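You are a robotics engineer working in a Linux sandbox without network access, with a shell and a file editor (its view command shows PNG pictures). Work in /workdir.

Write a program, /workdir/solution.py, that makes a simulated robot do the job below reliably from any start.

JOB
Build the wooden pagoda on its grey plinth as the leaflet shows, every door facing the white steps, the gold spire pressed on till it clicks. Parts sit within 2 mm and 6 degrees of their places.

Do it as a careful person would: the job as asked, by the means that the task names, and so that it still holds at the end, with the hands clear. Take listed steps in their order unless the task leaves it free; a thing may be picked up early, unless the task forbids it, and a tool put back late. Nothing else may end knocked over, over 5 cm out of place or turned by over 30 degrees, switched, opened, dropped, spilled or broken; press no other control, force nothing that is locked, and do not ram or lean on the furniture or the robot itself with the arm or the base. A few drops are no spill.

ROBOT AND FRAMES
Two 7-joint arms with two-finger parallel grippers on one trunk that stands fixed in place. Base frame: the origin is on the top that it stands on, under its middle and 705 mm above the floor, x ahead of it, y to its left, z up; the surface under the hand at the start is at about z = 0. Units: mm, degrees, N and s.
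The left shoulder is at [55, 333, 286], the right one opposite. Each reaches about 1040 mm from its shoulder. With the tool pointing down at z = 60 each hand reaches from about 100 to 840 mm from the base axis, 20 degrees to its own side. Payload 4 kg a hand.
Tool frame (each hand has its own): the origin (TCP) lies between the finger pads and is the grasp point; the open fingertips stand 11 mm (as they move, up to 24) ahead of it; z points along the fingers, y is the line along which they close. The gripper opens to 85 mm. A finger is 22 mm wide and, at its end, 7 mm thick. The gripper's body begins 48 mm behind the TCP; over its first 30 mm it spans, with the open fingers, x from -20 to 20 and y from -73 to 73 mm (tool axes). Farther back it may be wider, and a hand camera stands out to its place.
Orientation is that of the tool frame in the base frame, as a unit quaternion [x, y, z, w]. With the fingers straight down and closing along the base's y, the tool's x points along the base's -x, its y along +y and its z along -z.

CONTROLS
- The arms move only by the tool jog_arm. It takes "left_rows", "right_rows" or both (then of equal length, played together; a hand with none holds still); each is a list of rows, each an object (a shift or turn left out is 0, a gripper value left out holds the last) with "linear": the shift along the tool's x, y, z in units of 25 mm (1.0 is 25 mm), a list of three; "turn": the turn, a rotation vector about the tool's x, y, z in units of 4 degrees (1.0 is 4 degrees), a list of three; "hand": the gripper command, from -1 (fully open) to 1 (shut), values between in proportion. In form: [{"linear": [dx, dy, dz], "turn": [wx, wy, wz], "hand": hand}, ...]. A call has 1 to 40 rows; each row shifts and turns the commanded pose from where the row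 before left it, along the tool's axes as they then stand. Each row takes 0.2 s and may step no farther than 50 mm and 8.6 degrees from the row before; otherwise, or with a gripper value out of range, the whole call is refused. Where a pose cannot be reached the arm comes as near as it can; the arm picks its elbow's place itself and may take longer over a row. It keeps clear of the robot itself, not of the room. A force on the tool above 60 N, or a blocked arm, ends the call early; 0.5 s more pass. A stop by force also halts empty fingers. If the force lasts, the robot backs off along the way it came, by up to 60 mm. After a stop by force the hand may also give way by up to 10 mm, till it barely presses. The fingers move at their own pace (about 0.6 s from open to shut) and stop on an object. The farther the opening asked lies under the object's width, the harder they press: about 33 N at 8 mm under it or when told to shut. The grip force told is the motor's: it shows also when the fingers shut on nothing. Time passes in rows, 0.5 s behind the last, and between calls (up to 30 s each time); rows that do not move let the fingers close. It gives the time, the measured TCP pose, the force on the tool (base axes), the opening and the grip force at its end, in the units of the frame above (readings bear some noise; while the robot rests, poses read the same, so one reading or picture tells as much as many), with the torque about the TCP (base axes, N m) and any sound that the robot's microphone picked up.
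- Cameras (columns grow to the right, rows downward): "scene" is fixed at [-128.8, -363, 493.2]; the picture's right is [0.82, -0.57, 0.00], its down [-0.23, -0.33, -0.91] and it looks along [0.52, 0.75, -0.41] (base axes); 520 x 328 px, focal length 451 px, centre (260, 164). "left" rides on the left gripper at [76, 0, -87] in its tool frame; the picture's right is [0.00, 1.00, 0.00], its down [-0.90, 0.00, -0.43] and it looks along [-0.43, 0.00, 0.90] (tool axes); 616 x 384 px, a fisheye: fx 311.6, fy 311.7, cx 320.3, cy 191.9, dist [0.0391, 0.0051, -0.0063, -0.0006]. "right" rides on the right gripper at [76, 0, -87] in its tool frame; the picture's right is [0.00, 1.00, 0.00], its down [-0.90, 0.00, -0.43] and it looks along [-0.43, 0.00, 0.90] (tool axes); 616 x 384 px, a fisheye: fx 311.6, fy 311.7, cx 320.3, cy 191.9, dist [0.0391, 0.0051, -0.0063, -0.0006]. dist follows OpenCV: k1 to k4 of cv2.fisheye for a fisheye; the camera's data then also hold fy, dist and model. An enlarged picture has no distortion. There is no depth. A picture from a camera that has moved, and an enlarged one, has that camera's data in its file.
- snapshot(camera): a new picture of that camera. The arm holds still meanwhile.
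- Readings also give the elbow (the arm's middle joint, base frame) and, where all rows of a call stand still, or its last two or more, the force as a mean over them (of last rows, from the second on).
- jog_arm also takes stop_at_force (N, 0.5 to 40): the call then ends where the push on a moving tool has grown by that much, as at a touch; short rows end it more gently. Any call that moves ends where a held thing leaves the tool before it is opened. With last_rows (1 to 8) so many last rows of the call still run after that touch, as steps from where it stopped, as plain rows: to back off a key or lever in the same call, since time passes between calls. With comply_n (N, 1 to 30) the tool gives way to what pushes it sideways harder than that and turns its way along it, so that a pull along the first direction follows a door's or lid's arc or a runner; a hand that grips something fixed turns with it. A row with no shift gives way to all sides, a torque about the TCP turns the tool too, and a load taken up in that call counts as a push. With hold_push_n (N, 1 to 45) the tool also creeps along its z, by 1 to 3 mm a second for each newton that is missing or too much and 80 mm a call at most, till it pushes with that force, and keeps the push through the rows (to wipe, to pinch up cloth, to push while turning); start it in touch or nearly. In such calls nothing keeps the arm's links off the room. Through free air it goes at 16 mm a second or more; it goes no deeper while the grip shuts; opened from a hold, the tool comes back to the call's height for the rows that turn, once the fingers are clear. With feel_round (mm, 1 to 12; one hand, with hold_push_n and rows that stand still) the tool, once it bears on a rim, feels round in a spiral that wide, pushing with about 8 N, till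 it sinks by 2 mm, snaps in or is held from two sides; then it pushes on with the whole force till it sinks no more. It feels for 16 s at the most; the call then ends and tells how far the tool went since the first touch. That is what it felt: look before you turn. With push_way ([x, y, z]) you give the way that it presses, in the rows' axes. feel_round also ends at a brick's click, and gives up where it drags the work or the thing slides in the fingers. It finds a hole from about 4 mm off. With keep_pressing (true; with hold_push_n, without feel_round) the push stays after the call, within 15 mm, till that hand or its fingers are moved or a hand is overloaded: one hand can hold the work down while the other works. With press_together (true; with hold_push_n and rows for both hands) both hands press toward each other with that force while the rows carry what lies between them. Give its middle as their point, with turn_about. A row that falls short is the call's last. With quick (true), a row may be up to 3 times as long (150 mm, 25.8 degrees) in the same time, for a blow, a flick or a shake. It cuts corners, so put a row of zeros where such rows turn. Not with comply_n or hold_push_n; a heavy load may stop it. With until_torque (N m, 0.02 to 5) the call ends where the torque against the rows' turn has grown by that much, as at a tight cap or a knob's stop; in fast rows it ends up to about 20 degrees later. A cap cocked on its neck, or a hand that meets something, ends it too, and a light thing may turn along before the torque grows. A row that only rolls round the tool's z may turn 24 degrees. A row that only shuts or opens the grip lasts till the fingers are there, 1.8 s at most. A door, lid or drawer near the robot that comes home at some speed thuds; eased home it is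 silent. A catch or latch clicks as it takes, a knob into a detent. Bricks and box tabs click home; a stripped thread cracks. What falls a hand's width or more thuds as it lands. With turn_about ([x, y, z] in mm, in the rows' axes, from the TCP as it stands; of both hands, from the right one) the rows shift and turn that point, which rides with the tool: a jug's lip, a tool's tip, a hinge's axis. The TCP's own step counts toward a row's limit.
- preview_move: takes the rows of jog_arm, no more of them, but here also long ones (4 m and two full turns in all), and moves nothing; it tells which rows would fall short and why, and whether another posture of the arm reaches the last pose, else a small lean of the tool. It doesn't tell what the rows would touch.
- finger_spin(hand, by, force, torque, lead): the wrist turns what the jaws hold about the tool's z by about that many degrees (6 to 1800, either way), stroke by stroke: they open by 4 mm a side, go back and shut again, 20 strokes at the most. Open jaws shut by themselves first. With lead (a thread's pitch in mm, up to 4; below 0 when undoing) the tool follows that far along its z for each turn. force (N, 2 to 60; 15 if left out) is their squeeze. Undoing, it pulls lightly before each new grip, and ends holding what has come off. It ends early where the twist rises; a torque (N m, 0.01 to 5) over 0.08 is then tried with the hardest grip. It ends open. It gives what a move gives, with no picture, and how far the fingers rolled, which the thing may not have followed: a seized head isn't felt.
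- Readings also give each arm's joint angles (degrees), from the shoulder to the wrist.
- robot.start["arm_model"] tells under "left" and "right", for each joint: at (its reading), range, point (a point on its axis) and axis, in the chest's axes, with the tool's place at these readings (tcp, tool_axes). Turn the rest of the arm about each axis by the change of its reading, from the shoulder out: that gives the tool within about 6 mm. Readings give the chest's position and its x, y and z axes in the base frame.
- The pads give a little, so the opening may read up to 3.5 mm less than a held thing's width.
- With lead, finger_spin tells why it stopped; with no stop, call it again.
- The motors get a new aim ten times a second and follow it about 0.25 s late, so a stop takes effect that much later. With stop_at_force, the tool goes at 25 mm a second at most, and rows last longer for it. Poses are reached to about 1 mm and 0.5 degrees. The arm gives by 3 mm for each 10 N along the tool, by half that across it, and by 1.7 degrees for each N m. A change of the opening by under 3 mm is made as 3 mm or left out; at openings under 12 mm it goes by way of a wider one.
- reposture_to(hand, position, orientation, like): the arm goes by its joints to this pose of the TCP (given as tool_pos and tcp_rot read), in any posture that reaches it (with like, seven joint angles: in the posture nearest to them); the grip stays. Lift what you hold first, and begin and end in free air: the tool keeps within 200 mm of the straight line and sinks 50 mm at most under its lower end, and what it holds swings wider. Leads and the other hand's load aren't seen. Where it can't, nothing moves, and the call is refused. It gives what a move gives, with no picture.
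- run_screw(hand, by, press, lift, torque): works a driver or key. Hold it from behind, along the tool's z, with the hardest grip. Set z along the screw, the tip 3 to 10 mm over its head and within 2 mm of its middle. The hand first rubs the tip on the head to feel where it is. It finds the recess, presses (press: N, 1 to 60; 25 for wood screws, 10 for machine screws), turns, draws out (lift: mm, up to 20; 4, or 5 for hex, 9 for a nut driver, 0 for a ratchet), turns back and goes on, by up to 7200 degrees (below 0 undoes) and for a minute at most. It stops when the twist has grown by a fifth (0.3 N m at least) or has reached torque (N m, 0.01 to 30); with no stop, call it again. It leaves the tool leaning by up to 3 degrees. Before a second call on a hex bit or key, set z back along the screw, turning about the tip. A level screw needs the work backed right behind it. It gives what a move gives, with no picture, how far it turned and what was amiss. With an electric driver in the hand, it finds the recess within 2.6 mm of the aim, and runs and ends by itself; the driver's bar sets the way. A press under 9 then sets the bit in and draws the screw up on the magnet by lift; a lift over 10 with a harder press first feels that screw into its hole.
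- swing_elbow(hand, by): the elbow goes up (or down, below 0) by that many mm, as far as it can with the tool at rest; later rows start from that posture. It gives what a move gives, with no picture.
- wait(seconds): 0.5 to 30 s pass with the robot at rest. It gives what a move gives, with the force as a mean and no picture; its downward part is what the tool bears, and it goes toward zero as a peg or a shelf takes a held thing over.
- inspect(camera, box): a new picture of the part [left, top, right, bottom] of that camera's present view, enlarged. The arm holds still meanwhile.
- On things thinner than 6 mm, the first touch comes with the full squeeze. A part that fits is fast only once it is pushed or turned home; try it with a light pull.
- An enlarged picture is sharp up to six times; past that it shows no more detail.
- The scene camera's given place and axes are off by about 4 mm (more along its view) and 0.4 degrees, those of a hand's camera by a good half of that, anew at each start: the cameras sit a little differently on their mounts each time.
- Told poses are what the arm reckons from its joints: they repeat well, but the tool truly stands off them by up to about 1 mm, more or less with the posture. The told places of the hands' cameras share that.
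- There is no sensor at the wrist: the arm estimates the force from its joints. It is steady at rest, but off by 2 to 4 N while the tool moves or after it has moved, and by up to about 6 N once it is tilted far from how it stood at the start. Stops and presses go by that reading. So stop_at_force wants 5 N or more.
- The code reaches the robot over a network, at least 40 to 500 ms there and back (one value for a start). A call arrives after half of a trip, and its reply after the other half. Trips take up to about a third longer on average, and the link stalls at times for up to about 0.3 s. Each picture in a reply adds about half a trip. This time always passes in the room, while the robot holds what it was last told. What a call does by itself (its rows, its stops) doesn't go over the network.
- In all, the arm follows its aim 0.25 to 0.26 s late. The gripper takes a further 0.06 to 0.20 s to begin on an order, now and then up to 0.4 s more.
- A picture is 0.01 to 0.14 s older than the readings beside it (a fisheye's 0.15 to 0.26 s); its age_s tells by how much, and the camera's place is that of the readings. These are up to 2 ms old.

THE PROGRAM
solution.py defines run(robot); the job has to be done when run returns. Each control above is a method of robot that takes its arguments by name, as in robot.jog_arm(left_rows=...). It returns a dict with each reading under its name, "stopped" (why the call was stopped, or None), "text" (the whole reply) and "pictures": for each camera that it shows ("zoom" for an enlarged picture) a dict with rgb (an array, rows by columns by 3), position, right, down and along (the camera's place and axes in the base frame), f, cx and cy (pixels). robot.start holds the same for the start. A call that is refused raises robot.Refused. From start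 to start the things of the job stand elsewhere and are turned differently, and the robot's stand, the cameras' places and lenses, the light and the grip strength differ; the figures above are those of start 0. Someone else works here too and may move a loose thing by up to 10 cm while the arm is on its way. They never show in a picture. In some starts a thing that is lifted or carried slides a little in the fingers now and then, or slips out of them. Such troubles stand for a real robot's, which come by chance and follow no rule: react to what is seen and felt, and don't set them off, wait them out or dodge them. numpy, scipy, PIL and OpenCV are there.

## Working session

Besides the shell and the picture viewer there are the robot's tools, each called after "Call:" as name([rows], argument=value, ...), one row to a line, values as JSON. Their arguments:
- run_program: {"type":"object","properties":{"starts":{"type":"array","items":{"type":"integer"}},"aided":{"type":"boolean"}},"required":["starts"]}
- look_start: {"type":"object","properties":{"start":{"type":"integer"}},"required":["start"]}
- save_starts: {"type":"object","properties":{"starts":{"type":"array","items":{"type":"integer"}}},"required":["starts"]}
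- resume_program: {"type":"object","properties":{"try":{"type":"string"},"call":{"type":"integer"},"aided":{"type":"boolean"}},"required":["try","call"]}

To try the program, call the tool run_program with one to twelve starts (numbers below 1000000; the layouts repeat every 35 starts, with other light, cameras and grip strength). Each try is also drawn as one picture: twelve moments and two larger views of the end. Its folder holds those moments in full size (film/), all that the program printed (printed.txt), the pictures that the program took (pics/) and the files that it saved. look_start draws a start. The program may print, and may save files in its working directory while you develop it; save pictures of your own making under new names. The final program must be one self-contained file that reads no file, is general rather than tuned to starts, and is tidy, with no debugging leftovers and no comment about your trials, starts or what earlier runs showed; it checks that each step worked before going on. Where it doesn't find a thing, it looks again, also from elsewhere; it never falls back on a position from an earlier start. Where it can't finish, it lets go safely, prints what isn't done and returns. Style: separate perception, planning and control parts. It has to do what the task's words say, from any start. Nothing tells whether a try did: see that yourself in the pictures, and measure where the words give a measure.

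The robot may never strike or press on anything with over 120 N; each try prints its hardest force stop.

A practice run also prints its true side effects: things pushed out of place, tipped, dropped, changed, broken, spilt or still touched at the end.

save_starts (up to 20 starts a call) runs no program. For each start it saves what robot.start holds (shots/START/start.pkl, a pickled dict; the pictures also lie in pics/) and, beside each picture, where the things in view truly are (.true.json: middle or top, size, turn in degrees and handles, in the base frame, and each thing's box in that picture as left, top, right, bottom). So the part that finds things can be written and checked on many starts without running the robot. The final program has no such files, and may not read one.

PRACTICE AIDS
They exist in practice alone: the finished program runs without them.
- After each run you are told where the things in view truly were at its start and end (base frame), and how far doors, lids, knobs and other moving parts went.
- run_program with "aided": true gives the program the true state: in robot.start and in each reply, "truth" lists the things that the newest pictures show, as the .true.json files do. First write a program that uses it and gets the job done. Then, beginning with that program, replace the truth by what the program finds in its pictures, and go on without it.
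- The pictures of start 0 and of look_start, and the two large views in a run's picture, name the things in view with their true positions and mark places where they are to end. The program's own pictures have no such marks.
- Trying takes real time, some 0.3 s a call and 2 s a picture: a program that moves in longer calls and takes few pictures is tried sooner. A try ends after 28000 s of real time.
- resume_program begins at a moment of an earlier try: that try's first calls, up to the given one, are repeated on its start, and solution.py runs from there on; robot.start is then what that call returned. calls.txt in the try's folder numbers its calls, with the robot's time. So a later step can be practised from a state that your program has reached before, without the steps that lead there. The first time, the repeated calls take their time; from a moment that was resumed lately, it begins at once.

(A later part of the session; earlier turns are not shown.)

```bash
cd /workdir; cat src/a_geometry.py src/b_shapes.py src/c0_picture.py src/c1_fit.py
```

```text
import collections
import contextlib
import functools
import itertools
from dataclasses import dataclass, field

import cv2
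import numpy as np
from scipy.spatial import ConvexHull
from scipy.spatial.distance import cdist
from scipy.spatial.transform import Rotation

# ======================================================================
# Geometry
# ======================================================================
UP = np.array([0.0, 0.0, 1.0])
POINTING_DOWN = np.diag([-1.0, 1.0, -1.0])


def unit(v):
    v = np.asarray(v, float)
    return v / np.maximum(np.linalg.norm(v, axis=-1, keepdims=True), 1e-12)


def wrap(degrees, period=360.0):
    return (degrees + period / 2) % period - period / 2


def spin(axis, degrees):
    """Rotation matrices about one axis, for one angle or an array of them."""
    x, y, z = axis
    cross = np.array([[0, -z, y], [z, 0, -x], [-y, x, 0]], float)
    a = np.radians(degrees)[..., None, None]
    return np.eye(3) + np.sin(a) * cross + (1 - np.cos(a)) * (cross @ cross)


def pose(position=(0, 0, 0), rotation=np.eye(3)):
    T = np.eye(4)
    T[:3, :3], T[:3, 3] = rotation, position
    return T


def upright(position, yaw=0.0):
    return pose(position, spin(UP, yaw))


def inverse(T):
    return pose(-T[:3, :3].T @ T[:3, 3], T[:3, :3].T)


def apply(T, points):
    return np.asarray(points, float) @ T[:3, :3].T + T[:3, 3]


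def shifted(T, shift):
    return pose(T[:3, 3] + shift, T[:3, :3])


def yaw_of(T):
    return np.degrees(np.arctan2(T[1, 0] - T[0, 1], T[0, 0] + T[1, 1]))


def tilt_of(T):
    return np.degrees(np.arccos(np.clip(T[2, 2], -1, 1)))


def turn_between(A, B):
    """Rotation vector in degrees that takes frame A to frame B, in A's axes."""
    return np.degrees(Rotation.from_matrix(A[:3, :3].T @ B[:3, :3]).as_rotvec())


def turned(degrees):
    return Rotation.from_rotvec(np.radians(degrees)).as_matrix()


def nudged(T, pivot, change):
    """The pose after a shift and a turn (six numbers, base axes) about one of its own points."""
    R = turned(change[3:]) @ T[:3, :3]
    return pose(apply(T, pivot) + change[:3] - R @ pivot, R)


def tool_axes(yaw, pitch=0.0):
    """Fingers down, turned about the vertical, then leant about the closing line."""
    return spin(UP, yaw) @ POINTING_DOWN @ spin((0, 1, 0), pitch)


class Solid:
    """A convex body of one colour: the hull of its corners."""

    def __init__(self, corners, colour):
        self.corners, self.colour = np.asarray(corners, float), colour
        hull = ConvexHull(self.corners)
        self.middle = self.corners.mean(0)
        self.triangles, self.facets = self.corners[hull.simplices], hull.equations
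        self.planes = np.unique(hull.equations.round(5), axis=0)
        pairs = [(i, j, np.delete(hull.simplices[i], k)) for i, row in enumerate(hull.neighbors)
                 for k, j in enumerate(row) if i < j]
        self.sides = np.array([p[:2] for p in pairs])
        self.edges = self.corners[np.array([p[2] for p in pairs])]

    def outline(self, eye, spacing):
        """Points and directions along the outline that is seen from the eye."""
        facing = self.facets[:, :3] @ eye + self.facets[:, 3] > 0
        a, b = self.edges[facing[self.sides[:, 0]] != facing[self.sides[:, 1]]].transpose(1, 0, 2)
        lengths = np.linalg.norm(b - a, axis=1)
        ends = np.cumsum(lengths)
        along = np.arange(spacing / 2, ends[-1] if len(ends) else 0, spacing)
        i = np.searchsorted(ends[:-1], along)
        directions = unit(b - a)[i]
        return b[i] - directions * (ends[i] - along)[:, None], directions

    def skin(self, spacing):
        """Points spread evenly over the surface, with their normals."""
        a, b, c = self.triangles.transpose(1, 0, 2)
        ends = np.cumsum(np.linalg.norm(np.cross(b - a, c - a), axis=1) / 2)
        i = np.searchsorted(ends[:-1], np.arange(0.5, ends[-1] / spacing ** 2) * spacing ** 2)
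        u, v = (np.arange(len(i)) * np.array([[0.754878], [0.569840]]) + 0.5) % 1
        u, v = np.where(u + v > 1, [1 - u, 1 - v], [u, v])
        return a[i] + u[:, None] * (b - a)[i] + v[:, None] * (c - a)[i], self.facets[i, :3]

    def hides(self, eye, points, margin=-0.25):
        """Whether the body, grown by the margin, stands between the eye and each point."""
        start = self.planes[:, :3] @ eye + self.planes[:, 3] - margin
        rate = (points - eye) @ self.planes[:, :3].T
        rate[np.abs(rate) < 1e-9] = 1e-9
        t = -start / rate
        return np.where(rate < 0, t, 0).max(1).clip(0) < np.where(rate > 0, t, 1).min(1).clip(None, 1)

    def distance(self, points):
        """Distance of the points from the body; somewhat short off its edges."""
        return (points @ self.planes[:, :3].T + self.planes[:, 3]).max(-1)


def block(x, y, z, colour):
    return Solid(list(itertools.product(x, y, z)), colour)


def square(profile, colour):
    """A square body through (height, width) pairs."""
    return Solid([(sx * w / 2, sy * w / 2, z) for z, w in profile for sx in (-1, 1) for sy in (-1, 1)], colour)


def lathed(profile, colour):
    """A round body through (height, diameter) pairs."""
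    angles = np.linspace(0, 2 * np.pi, 24, endpoint=False)
    return Solid([(d / 2 * np.cos(a), d / 2 * np.sin(a), z) for z, d in profile for a in angles], colour)


def hidden(eye, points, bodies, margin=-0.25):
    """Whether any of the (solids, pose) bodies hides each point from the eye."""
    result = np.zeros(len(points), bool)
    for solids, T in bodies:
        back = inverse(T)
        local_eye, local = apply(back, eye), apply(back, points)
        for solid in solids:
            result |= solid.hides(local_eye, local, margin)
    return result


# ======================================================================
# The kit (each part's origin is the middle of its underside, -y its front)
# ======================================================================
TENON = 10.0
TRAY_FLOOR = 6.0
TRAY_RIM = 14.0


@dataclass(eq=False)
class Part:
    name: str
    kind: str
    colour: str
    solids: list
    width: float
    seat: float         # height at which the next part rests on this one
    grip_width: float
    grip_span: tuple    # heights between which the pads may bear
    period: float       # turn after which its shape repeats; 0 if round
    rests: tuple        # tilts in which the robot leaves it on a level surface
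    extras: list = field(default_factory=list)

    @property
    def corners(self):
        return np.vstack([solid.corners for solid in self.solids])

    def shell(self):
        """Points along the edges of its main body."""
        edges = self.solids[0].edges
        points = np.linspace(edges[:, 0], edges[:, 1], 5).reshape(-1, 3)
        return points[np.unique(np.round(points / 12), axis=0, return_index=True)[1]]

    @property
    def height(self):
        return self.corners[:, 2].max()

    @property
    def middle(self):
        return np.array([0, 0, self.height / 2])

    def at(self, T):
        """Its corners in this pose."""
        return apply(T, self.corners)

    def foot(self, T):
        """The height of its lowest point in this pose."""
        return self.at(T)[:, 2].min()


def tenon(foot, width):
    return square([(foot, width), (foot + TENON - 1.5, width), (foot + TENON, width - 3)], "wood")


def storey(size, width, tenon_width):
    solids = [square([(0, width), (34, width)], "red"), tenon(34, tenon_width)]
    return Part(f"{size} storey", "storey", "red", solids, width, 34, width, (11, 34), 90, (0, 90, 180))


def roof(size, width, collar, top, seat=26):
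    solids = [square([(0, width), (4, width), (16, collar + 2)], "green"),
              square([(16, collar), (26, collar)], "gold"), *top]
    inner, outer = collar / 2 + 1, width / 2 + 1
    ribs = [Solid(apply(upright((0, 0, 0), yaw), [(r + s, r - s, z + up) for r, z in ((inner, 15), (outer, 5))
                                                  for s in (-1.5, 1.5) for up in (0, 4)]), "gold")
            for yaw in (0, 90, 180, 270)]
    return Part(f"{size} roof", "roof", "green", solids, width, seat, collar, (17.5, 26), 90, (0,), ribs)


def slab(width, foot, top):
    """A tier of the plinth, with eased edges and cut back at the front for the steps."""
    half = width / 2
    return Solid([(x, y, z) for z, ease in ((foot, 1), (foot + 1, 0), (top - 1, 0), (top, 1))
                  for x in (ease - half, half - ease) for y in (ease + 5 - half, half - ease)], "grey")


STEPS = [block((-19.8, 19.8), (-69, -54), (0, 8.5), "white"), block((-19.8, 19.8), (-53, -40), (15, 19.5), "white")]
PLINTH = Part("plinth", "plinth", "grey", [slab(120, 0, 16), slab(92, 14, 24), tenon(24, 28), *STEPS], 120, 24, 0, (0, 0), 360, (0,))
SPIRE = Part("spire", "spire", "gold", [
    lathed([(0, 20), (16, 20), (19, 12)], "gold"), lathed([(19, 11), (23, 16), (27, 9)], "gold"),
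    lathed([(27, 8), (30, 11), (40, 2)], "gold")], 20, 40, 20, (6, 16), 0, (0, 90))
PIN = [lathed([(26, 10), (28, 10)], "wood"), lathed([(28, 6), (35, 6), (36, 4)], "wood")]
LEAFLET_ORDER = [
    storey("large", 56, 28), roof("large", 100, 34, [tenon(26, 24)]),
    storey("medium", 48, 24), roof("medium", 86, 30, [tenon(26, 20)]),
    storey("small", 40, 20), roof("small", 72, 26, PIN, 28), SPIRE]
KIT = [PLINTH, *LEAFLET_ORDER]


def fingertip(opening):
    """How far the fingertips stand ahead of the TCP; their linkage swings them forward."""
    return np.sqrt(57.15 ** 2 - (opening / 2 - 5) ** 2) - 32.0


def pads(opening):
    tip = fingertip(opening)
    profile = ((10.8, 37.5), (10.8, 4), (9.6, 1.2), (6.8, 0))
    return [Solid([(sx * x, sy * (opening / 2 + y), tip - back) for x, back in profile for sx in (-1, 1) for y in (0, 7)],
                  "grey") for sy in (-1, 1)]


@functools.cache
def hand_solids(opening):
    """The parts of the gripper that its own camera sees, in the tool frame."""
    tip, half = fingertip(opening), opening / 2
    fingers = [block((-11, 11), (s * (half + 6), s * (half + 14)), (tip - 40, tip - 6), "black") for s in (-1, 1)]
    links = [Solid([(x, s * y, z) for x in (-19, 19) for y, z in
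                    ((half - 2, tip - 40), (half + 30, tip - 36), (half + 32, tip - 52), (70, -85), (10, -85))], "black")
             for s in (-1, 1)]
    return [*pads(opening), *fingers, *links]


# ======================================================================
# Perception
# ======================================================================
WORK_AREA = np.array([[-150, -1000], [750, 1000]])


def ramp(values, zero, one):
    return np.clip((values - zero) / (one - zero), 0, 1)


class Picture:
    """A picture with its camera; `white` is the colour that a neutral grey has in it."""

    def __init__(self, data, white=(1, 1, 1)):
        self.rgb = np.asarray(data["rgb"]).astype(np.float32) * np.float32(np.mean(white) / np.array(white))
        self.height, self.width = self.rgb.shape[:2]
        axes = np.array([data["right"], data["down"], data["along"]], float).T
        self.axes = Rotation.from_matrix(axes).as_matrix()
        self.eye = np.array(data["position"], float)
        self.focal = np.array([data["f"], data.get("fy", data["f"])], float)
        self.centre = np.array([data["cx"], data["cy"]], float) - 0.5
        self.fisheye = np.array(data["dist"], float) if data.get("model") == "fisheye" else None

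    @property
    def pose(self):
        return pose(self.eye, self.axes)

    def colours(self):
        """How surely each pixel has each of the kit's colours, from 0 to 1."""
        r, g, b = np.log(cv2.GaussianBlur(self.rgb, (0, 0), 1.2) + 2).transpose(2, 0, 1)
        warm, yellow = r - g, g - b
        return {"red": ramp(warm, 0.42, 0.68) * ramp(yellow - 0.7 * warm, 0.25, 0.02),
                "green": ramp(warm, -0.12, -0.40) * ramp(yellow, 0.15, 0.35),
                "gold": ramp(yellow, 0.52, 0.70) * ramp(warm, -0.05, 0.10) * ramp(warm, 0.65, 0.50),
                "grey": ramp(yellow, 0.25, 0.13) * ramp(yellow, -0.30, -0.18) * ramp(np.abs(warm), 0.22, 0.13)}

    def _bent(self, angle):
        return angle * (1 + sum(k * angle ** (2 * i + 2) for i, k in enumerate(self.fisheye)))

    def project(self, points):
        c = (np.asarray(points, float) - self.eye) @ self.axes
        if self.fisheye is None:
            flat = c[..., :2] / np.maximum(c[..., 2:], 1e-3)
        else:
            r = np.maximum(np.linalg.norm(c[..., :2], axis=-1, keepdims=True), 1e-9)
            flat = c[..., :2] / r * self._bent(np.minimum(np.arctan2(r, c[..., 2:]), 1.5))
        return flat * self.focal + self.centre

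    def rays(self, pixels):
        flat = (np.asarray(pixels, float) - self.centre) / self.focal
        if self.fisheye is not None:
            r = np.maximum(np.linalg.norm(flat, axis=-1, keepdims=True), 1e-9)
            angles = np.linspace(0, 1.4, 200)
            flat = flat / r * np.tan(np.interp(r, self._bent(angles), angles))
        return unit(np.concatenate([flat, np.ones_like(flat[..., :1])], -1) @ self.axes.T)

    def on_level(self, pixels, z):
        """Where the pixels' rays meet the level plane at height z."""
        rays = self.rays(pixels)
        return self.eye + rays * (z - self.eye[2]) / np.minimum(rays[..., 2:], -1e-3)

    def inside(self, pixels, border=1.0):
        limit = np.array([self.width, self.height]) - 1 - border
        return ((pixels >= border) & (pixels <= limit)).all(-1)

    def scale(self, point):
        """Pixels per millimetre at a point."""
        offset = np.asarray(point) - self.eye
        return self.focal[0] / (np.linalg.norm(offset) if self.fisheye is not None else abs(offset @ self.axes[:, 2]))


def sample(image, pixels):
    """The image's values at fractional pixels of any array shape."""
    flat = np.asarray(pixels, np.float32).reshape(-1, 2)
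    rows = -(-len(flat) // 1024)
    grid = np.resize(flat, (rows, 1024, 2)) if len(flat) else np.zeros((1, 1, 2), np.float32)
    values = cv2.remap(image, grid, None, cv2.INTER_LINEAR, borderMode=cv2.BORDER_REPLICATE)
    return values.reshape(-1, *image.shape[2:])[:len(flat)].reshape(*np.shape(pixels)[:-1], *image.shape[2:])


def contrast_image(rgb, blur, shade):
    """Two channels of hue that shadows leave alone, and the brightness with the weight `shade`."""
    image = cv2.GaussianBlur(rgb, (0, 0), blur)
    hue = image / (image.mean(2, keepdims=True) + 8)
    level = cv2.blur(image.mean(2), (41, 41)) + 8
    return np.dstack([hue @ np.float32([[1, 0.5], [-1, 0.5], [0, -1]]), shade * image.mean(2) / level])


@dataclass
class Fit:
    pose: np.ndarray
    agreement: float    # share of the outline that lies on edges of the picture
    coverage: float     # share of the outline that the picture shows


def visible_outline(picture, solids, T, covers, extras, spacing):
    """Outline points in view, their outward directions in the picture, and their share of all."""
    eye = apply(inverse(T), picture.eye)
    parts = [solid.outline(eye, spacing) for solid in solids]
    middles = np.vstack([np.tile(solid.middle, (len(p), 1)) for solid, (p, _) in zip(solids, parts)])
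    local, directions = (np.vstack(column) for column in zip(*parts))
    own = ~hidden(eye, local, [(solids, np.eye(4))]) & ~hidden(eye, local, [(extras, np.eye(4))], 0.5)
    points = apply(T, local[own])
    pixels = picture.project(points)
    along = unit(picture.project(apply(T, local[own] + 0.2 * directions[own])) - pixels)
    normals = along[:, ::-1] * [1, -1]
    normals *= np.sign(((pixels - picture.project(apply(T, middles[own]))) * normals).sum(1))[:, None]
    shown = picture.inside(pixels, 4) & ~hidden(picture.eye, points, covers, 1.0)
    return points[shown], normals[shown], shown.mean() if len(shown) else 0.0


def edge_offsets(image, pixels, normals, reach, stride):
    """How far along each normal the best edge lies, in pixels, and its strength."""
    steps = np.arange(-np.ceil(reach / stride) - 2, np.ceil(reach / stride) + 3) * stride
    tangents = normals[:, ::-1] * [1, -1]
    grid = pixels[:, None] + steps[:, None] * normals[:, None]
    profile = sum(sample(image, grid + k * stride * tangents[:, None]) for k in (-2, 0, 2)) / 3
    slope = np.linalg.norm(profile[:, 2:] - profile[:, :-2], axis=-1)
    before, here, after = slope[:, :-2], slope[:, 1:-1], slope[:, 2:]
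    peaks = np.where((here >= before) & (here > after), here, 0)
    best = (peaks * np.exp(-0.5 * (steps[2:-2] / reach) ** 2)).argmax(1)
    a, b, c = (v[np.arange(len(best)), best] for v in (before, here, after))
    fraction = np.clip(0.5 * (a - c) / np.minimum(a - 2 * b + c, -1e-9), -0.5, 0.5)
    return steps[2:-2][best] + fraction * stride, peaks[np.arange(len(best)), best]


def fit_edges(picture, solids, guess, doubt, covers=(), extras=(), reach=4.0, axes=np.eye(3)):
    """Move a model from the guess till its outline lies on the picture's edges.

    `doubt` holds how far the guess may be off: three shifts (mm) and three turns
    (degrees) along the given axes. `reach` is the first search distance in mm.
    """
    pivot = np.mean([solid.middle for solid in solids], 0)
    centre = apply(guess, pivot)
    scale = picture.scale(centre)
    size = np.ptp(np.vstack([solid.corners for solid in solids]), axis=0).max()
    frame = np.kron(np.eye(2), axes)
    stiffness = frame @ np.diag(1 / np.maximum(doubt, 1e-3) ** 2) @ frame.T
    change, T, agreement, coverage = np.zeros(6), guess, 0.0, 0.0
    finest = max(0.6, 2.0 / scale)
    hued = len({solid.colour for solid in solids} - {"grey"}) > 0
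    for search in np.geomspace(max(reach, finest), finest, 4):
        stride = max(1.0, search * scale / 8)
        image = contrast_image(picture.rgb, stride, np.interp(search - finest, (0.4, 1.8), (0.5, 0.1)) if hued else 0.6)
        for _ in range(3):
            points, normals, coverage = visible_outline(picture, solids, T, covers, extras, size / 45)
            if len(points) < 12:
                return Fit(guess, 0.0, coverage)
            pixels = picture.project(points)
            offsets, strength = edge_offsets(image, pixels, normals, search * scale, stride)
            offsets, trust = offsets / scale, np.clip(strength / 0.12, 0, 1) ** 2
            arms = points - centre - change[:3]
            motions = [np.tile(e, (len(arms), 1)) for e in np.eye(3)] + [np.cross(e, arms) * np.pi / 180 for e in np.eye(3)]
            J = np.stack([((picture.project(points + 0.1 * m) - pixels) * normals).sum(1) for m in motions], 1) / (0.1 * scale)
            step = np.zeros(6)
            for tolerance in (2, 1, 0.6, 0.4, 0.35, 0.35):
                weights = trust / (1 + ((offsets - J @ step) / (tolerance * search)) ** 2) ** 2 * (12 / len(points)) / (0.2 * search) ** 2
                step = np.linalg.solve(J.T @ (J * weights[:, None]) + stiffness, J.T @ (weights * offsets) - stiffness @ change)
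            change += step
            T = nudged(guess, pivot, change)
            agreement = np.mean((np.abs(offsets - J @ step) < 0.75 * finest) & (strength > 0.03))
    return Fit(T, agreement, coverage)
```

```bash
cd /workdir; cat src/c2_find.py src/d_kinematics.py
```

```text
@functools.cache
def skin_of(part):
    """Surface points of a part, their normals, and which of them have its main colour."""
    skins = [solid.skin(part.width / 13) for solid in part.solids]
    coloured = [np.full(len(points), solid.colour in (part.colour, "white")) for solid, (points, _) in zip(part.solids, skins)]
    return *(np.vstack(column) for column in zip(*skins)), np.concatenate(coloured)


def colour_pattern(part, T, eye):
    """Points that should show the part's colour, and points on it and round it that should not."""
    eye = apply(inverse(T), eye)
    points, normals, coloured = skin_of(part)
    facing = (unit(eye - points) * normals).sum(1)
    seen = facing > 0.25 + 0.75 * (np.arange(len(points)) * 0.618034 % 1)
    seen &= ~hidden(eye, points, [(part.solids + part.extras, np.eye(4))])
    rims = []
    for solid in part.solids:
        rim, directions = solid.outline(eye, part.width / 12)
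        across = unit(np.cross(directions, rim - eye))
        rims.append(rim + across * np.sign((across * (rim - solid.middle)).sum(1))[:, None] * (1.5 + 0.03 * part.width))
    rim = np.vstack(rims)
    rim = rim[~hidden(eye, eye + 2 * (rim - eye), [(part.solids, np.eye(4))], 1.0)]
    return [apply(T, group) for group in (points[seen & coloured], points[seen & ~coloured], rim)]


def colour_scores(picture, part, T, shifts, covers=()):
    """How well the part's colour pattern matches at each shift of its pose; 1 is perfect."""
    coloured, plain, rim = colour_pattern(part, T, picture.eye)
    backdrop = [([solid for solid in solids if solid.colour == part.colour], place) for solids, place in covers]
    means = []
    for points in coloured, plain, rim[~hidden(picture.eye, 3 * rim - 2 * picture.eye, backdrop, 1.0)]:
        points = points[~hidden(picture.eye, points, covers, 1.0)]
        pixels = picture.project(points + np.reshape(shifts, (-1, 1, 3)))
        shown = picture.inside(pixels)
        means.append((sample(picture.colours[part.colour], pixels) * shown).sum(1) / np.maximum(shown.sum(1), len(points) / 2 + 8))
    return means[0] - np.maximum(means[1] - 0.15, means[2])


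def match_colour(picture, part, guess, radius, yaws=(0,), covers=()):
    """The best score and pose among level shifts and turns of the guess."""
    step = max(1.0, part.width / 20, radius / 12)
    line = np.arange(-np.ceil(radius / step), np.ceil(radius / step) + 1) * step
    shifts = np.array([(x, y, 0) for x in line for y in line])
    middle, best = apply(guess, part.middle), (-1.0, guess)
    for yaw in yaws:
        T = upright(middle, yaw) @ upright(-middle) @ guess
        scores = colour_scores(picture, part, T, shifts, covers) - 0.01 * np.linalg.norm(shifts, axis=1) / max(radius, 1)
        best = max(best, (scores.max(), shifted(T, shifts[scores.argmax()])), key=lambda found: found[0])
    return best


def all_yaws(part, T):
    """The turns about the vertical that give a part in this pose a new look."""
    period = part.period if tilt_of(T) < 5 else 360
    return np.arange(0, max(period, 1), 10)


def unexplained(picture, colour, covers):
    """A mask of the pixels in which no known body shows this colour or bare wood."""
    mask = np.ones((picture.height, picture.width), np.uint8)
    solids = [(solid, T) for solids, T in covers for solid in solids]
    for solid, T in sorted(solids, key=lambda body: -np.linalg.norm(apply(body[1], body[0].middle) - picture.eye)):
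        alike = solid.colour in (colour, "wood")
        corners = apply(T, solid.corners + (4 if alike else -4) * unit(solid.corners - solid.middle))
        cv2.fillConvexPoly(mask, cv2.convexHull(picture.project(corners).clip(-9999, 9999).astype(np.int32)), int(not alike))
    return mask


def colour_patches(picture, part, level, covers, cell=1.5):
    """Middles and half sizes of the patches that could be the part, on a map of the level within reach."""
    mask = (picture.colours[part.colour] > 0.5).astype(np.uint8) * unexplained(picture, part.colour, covers)
    frame = picture.on_level(list(itertools.product((0, picture.width), (0, picture.height))), level)[:, :2]
    low, high = (np.clip(corner, *WORK_AREA) for corner in (frame.min(0), frame.max(0)))
    grid = np.stack(np.broadcast_arrays(*np.meshgrid(*(np.arange(a, b + cell, cell) for a, b in zip(low, high))), level), -1)
    pixels = picture.project(grid)
    mask = sample(mask, pixels) * picture.inside(pixels, 0)
    gap, speck = (np.ones((2 * int(size / cell) + 1,) * 2, np.uint8) for size in (5 if part.extras else 2, part.width / 11))
    mask = cv2.morphologyEx(cv2.morphologyEx(mask, cv2.MORPH_CLOSE, gap), cv2.MORPH_OPEN, speck)
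    for contour in cv2.findContours(mask, cv2.RETR_LIST, cv2.CHAIN_APPROX_SIMPLE)[0]:
        if 0.4 < cv2.contourArea(cv2.convexHull(contour)) * (cell / part.width) ** 2 < 6:
            outline = grid[contour[:, 0, 1], contour[:, 0, 0]]
            yield (outline.min(0) + outline.max(0)) / 2, np.ptp(outline, axis=0).max() / 2


def lying(part, tip, roll=0.0, floor=TRAY_FLOOR):
    """The part at rest on the floor, tipped by an angle over an edge or, with a roll, a corner."""
    T = pose(rotation=spin((1, 0, 0), tip) @ spin(UP, roll))
    return shifted(T, UP * (floor - part.foot(T)))


def settled(part, T):
    """The pose into which the part tips, over its lowest corner, when it is let go."""
    turn = min((tilt_of(T) - rest for rest in part.rests), key=abs)
    corner = part.corners[part.at(T)[:, 2].argmin()]
    return nudged(T, corner, np.array([0, 0, 0, *turn * unit(np.cross(T[:3, 2], UP))]))


def fallen_stances(part, floor):
    """The ways in which a part may lie after a fall."""
    return [lying(part, tip, roll, floor) for tip in (0, 15, 30, 50, 70, 90, 115, 145, 180)
            for roll in ((0, 45) if part.period and tip % 90 else (0,))]


def set_in_line(part, stance, eye, point):
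    """The part in this stance with its middle on the line of sight through a point."""
    middle = apply(stance, part.middle)
    return shifted(stance, eye + (point - eye) * (middle[2] - eye[2]) / (point[2] - eye[2]) - middle)


def matches(picture, part, stances, point, radius, covers):
    """Colour scores and rough poses near a line of sight, for each stance and quarter turn; the best first."""
    found = []
    for stance in stances:
        guess, yaws = set_in_line(part, stance, picture.eye, point), all_yaws(part, stance)
        found += [match_colour(picture, part, guess, radius, quarter, covers)
                  for quarter in np.array_split(yaws, max(1, len(yaws) // 9))]
    return sorted(found, key=lambda match: -match[0])


def candidates(picture, part, stances, covers):
    """Scores and rough poses of all that looks like the part in one of these stances."""
    found = [matches(picture, part, stances, middle, 8 + max(0, half - part.width / 2) * 0.7, covers)[0]
             for middle, half in colour_patches(picture, part, part.foot(stances[0]) + part.height / 3, covers)]
    return sorted((match for match in found if match[0] > 0.4), key=lambda match: -match[0])


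@dataclass
class Sighting:
    pose: np.ndarray
    colour: float
    agreement: float
    coverage: float

    @property
    def quality(self):
        return self.colour + self.agreement

    @property
    def good(self):
        needed = np.interp(self.agreement, (0.85, 0.95), (1.35, 1.15))
        return self.coverage > 0.35 and self.agreement > 0.65 and self.quality > needed

    @property
    def sure(self):
        """Good enough to be believed in a place where the part was not expected."""
        return self.good and (self.agreement > 0.85 or self.quality > 1.65)


def best_of(sightings):
    return max(sightings, key=lambda sighting: sighting.quality)


def judge(picture, part, guess, doubt, covers, axes=np.eye(3), reach=5.0):
    """Fit the part's outline from the guess, and rate the result."""
    fit = fit_edges(picture, part.solids, guess, doubt, covers, part.extras, reach, axes)
    return Sighting(fit.pose, colour_scores(picture, part, fit.pose, np.zeros(3), covers)[0], fit.agreement, fit.coverage)


def measure(picture, part, guess, doubt, covers, axes=np.eye(3)):
    """The part's pose near the guess; a doubtful fit is tried again from poses round it."""
    best = best_of(judge(picture, part, guess, doubt, covers, axes, reach) for reach in (5.0, 1.5))
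    scatter = np.random.default_rng(0).normal(size=(60, 6)) * doubt @ np.kron(np.eye(2), axes).T
    for spread in (1.5, 0.5):
        if best.agreement > 0.9:
            break
        starts = [nudged(guess, part.middle, spread * change) for change in scatter]
        starts.sort(key=lambda T: -colour_scores(picture, part, T, np.zeros(3), covers)[0])
        best = best_of([best, *(judge(picture, part, T, doubt, covers, axes) for T in starts[:3]),
                        judge(picture, part, best.pose, doubt, covers, axes, 1.5)])
        guess = best.pose
    return best


def recognise(picture, part, stances, point, doubt, covers):
    """The best sighting of the part near a line of sight, in one of these stances and turned in any way."""
    best = best_of(judge(picture, part, T, doubt, covers) for _, T in matches(picture, part, stances, point, 14, covers)[:10])
    return best_of([best, measure(picture, part, best.pose, doubt, covers)]) if best.quality > 1 else best


def steps_show(picture, T):
    """Whether the plinth in this pose has its pale steps at its front."""
    def brightness(ys, z):
        points = apply(T, [(x, y, z) for x in np.linspace(-14, 14, 8) for y in ys])
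        return np.log(np.median(sample(picture.rgb, picture.project(points))) + 2)

    return brightness((-50, -47, -44), 19.5) - brightness((-35, -32, -29), 24) > 0.1


def wall_kinds(picture, part, T, covers=()):
    """'door', 'window' or None for a storey's front, right, back and left wall."""
    kinds = []
    for yaw in (0, 90, 180, 270):
        wall = T @ upright((0, 0, 0), yaw) @ pose((0, -part.width / 2, 0))
        patches = [apply(wall, [(x * part.width, 0, z) for x in xs for z in zs])
                   for zs in ((4, 5.5, 7), np.linspace(14, 21, 8)) for xs in (np.linspace(-0.1, 0.1, 9), (-0.38, 0.38))]
        points = np.vstack(patches)
        facing = unit(picture.eye - wall[:3, 3]) @ -wall[:3, 1]
        if facing < 0.15 or hidden(picture.eye, points, covers, 1.0).any() or not picture.inside(picture.project(points)).all():
            kinds.append(None)
            continue
        colours = np.array([np.log(sample(picture.rgb, picture.project(patch)).mean(0) + 2) for patch in patches])
        (foot_red, _, _), (red, green, _) = colours[::2] - colours[1::2]
        kinds.append("door" if max(foot_red, red) < -0.4 else "window" if foot_red > -0.45 and red > 0 and green > 0.3 else None)
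    return kinds


def read_fingers(picture, tool, opening):
    """From the open pads: the camera's misplacement (tool axes) and the colour of grey."""
    fit = max((fit_edges(picture, pads(opening), tool @ pose((0, 0, depth)), [4, 4, 4, 0, 0, 0]) for depth in (-4, 0, 4)),
              key=lambda found: found.agreement)
    tip = fingertip(opening)
    sides = [(10.8, s * (opening / 2 + y), tip - back) for s in (-1, 1) for y in (3.5, 4.5, 5.5) for back in range(7, 33)]
    white = sample(picture.rgb, picture.project(apply(fit.pose, sides))).mean(0)
    return fit.agreement, -apply(inverse(tool), fit.pose[:3, 3]), white


# ======================================================================
# Planning
# ======================================================================
OPEN = 85.0
GRIP_PLAY = 16.0        # how much wider than a part the fingers come and go
LOOK_HEIGHT = 70.0      # how far over a grasp the hand stops to look
WRIST_ROLL = 140.0      # beyond this roll the arm would swing its elbow out
RESTING = np.array([12, -8, 0, 50, 0, 70, 0])               # the posture in which an idle arm waits
MOUNTING_LEAN = {"storey": 35, "roof": 35, "spire": 14}     # the most that the hand leans against what it mounts


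class Kinematics:
    """One arm's chain of joints; the upper arm's roll selects the posture."""

    def __init__(self, model, chest):
        self.points = apply(chest, model["point"])
        self.axes = unit(np.array(model["axis"]) @ chest[:3, :3].T)
        self.tool = chest @ pose(model["tcp"], Rotation.from_matrix(np.array(model["tool_axes"]).T).as_matrix())
        self.low, self.high = np.array(model["range"], float).T
        for j, angle in enumerate(model["at"]):
            R = spin(self.axes[j], -angle)
            undo = pose(self.points[j] - R @ self.points[j], R)
            self.points[j + 1:] = apply(undo, self.points[j + 1:])
            self.axes[j + 1:] = self.axes[j + 1:] @ R.T
            self.tool = undo @ self.tool
        self.shoulder = self._foot(0, self.points[1])
        self.wrist = self._foot(4, self.points[5])

    def _foot(self, j, point):
        return self.points[j] + self.axes[j] * ((point - self.points[j]) @ self.axes[j])

    def forward(self, q):
        """Joint points (n, 7, 3) and tool poses (n, 4, 4) for joint angles (n, 7)."""
        q = np.atleast_2d(q)
        T = np.tile(np.eye(4), (len(q), 1, 1))
        points = np.empty((len(q), 7, 3))
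        for j in range(7):
            points[:, j] = T[:, :3, :3] @ self.points[j] + T[:, :3, 3]
            step = np.tile(np.eye(4), (len(q), 1, 1))
            step[:, :3, :3] = spin(self.axes[j], q[:, j])
            step[:, :3, 3] = self.points[j] - step[:, :3, :3] @ self.points[j]
            T = T @ step
        return points, T @ self.tool

    @staticmethod
    def _angle(axis, a, b):
        a, b = (v - (v @ axis)[..., None] * axis for v in (a, b))
        return np.degrees(np.arctan2(np.cross(a, b) @ axis, (a * b).sum(-1)))

    def _angle_pair(self, j, a, b, side):
        """Angles of the square joints j and j + 1 that carry vector a to vector b."""
        first, second = self.axes[j], self.axes[j + 1]
        u, v = b @ first, a @ second
        w = side * np.sqrt((b * b).sum(-1) - u * u - v * v)
        between = u[..., None] * first + v[..., None] * second + w[..., None] * np.cross(first, second)
        return self._angle(first, between, b), self._angle(second, a, between)

    def solve(self, tools, roll=0.0):
        """Elbow-up joint angles (n, 7) for tool poses (n, 4, 4); NaN out of reach."""
        tools = np.asarray(tools).reshape(-1, 4, 4)
        A, P = self.axes, self.points
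        q = np.zeros((len(tools), 7))
        q[:, 2] = roll
        reach = tools[:, :3, :3] @ apply(inverse(self.tool), self.wrist) + tools[:, :3, 3] - self.shoulder
        upper = spin(A[2], -q[:, 2]) @ (self.shoulder - P[2]) + P[2] - P[3]
        fore = self.wrist - P[3]
        with np.errstate(invalid="ignore"):
            aside = (upper - fore) @ A[3]
            a, b = (np.sqrt((v * v).sum(-1) - (v @ A[3]) ** 2) for v in (upper, fore))
            inner = np.arccos((a * a + b * b + aside ** 2 - (reach ** 2).sum(-1)) / (2 * a * b))
            q[:, 3] = wrap(self._angle(A[3], fore, upper) - np.degrees(inner))
            bent = spin(A[3], q[:, 3]) @ fore + P[3] - P[2]
            rolled = (spin(A[2], q[:, 2]) @ bent[..., None])[..., 0] + P[2] - self.shoulder
            q[:, 0], q[:, 1] = self._angle_pair(0, rolled, reach, np.sign(np.cross(A[0], A[1])[0]))
            arm = spin(A[0], q[:, 0]) @ spin(A[1], q[:, 1]) @ spin(A[2], q[:, 2]) @ spin(A[3], q[:, 3])
            rest = arm.transpose(0, 2, 1) @ tools[:, :3, :3] @ self.tool[:3, :3].T
            side = np.sign(np.cross(A[4], A[5])[0] * A[6][2])
            q[:, 4], q[:, 5] = self._angle_pair(4, np.tile(A[6], (len(q), 1)), rest @ A[6], side)
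            last = (spin(A[4], q[:, 4]) @ spin(A[5], q[:, 5])).transpose(0, 2, 1) @ rest
            q[:, 6] = self._angle(A[6], A[5], last @ A[5])
        return q

    def slack(self, q):
        """Degrees left to the nearest joint limit; negative out of reach."""
        return np.nan_to_num(np.minimum(q - self.low, self.high - q).min(-1), nan=-99.0)
```

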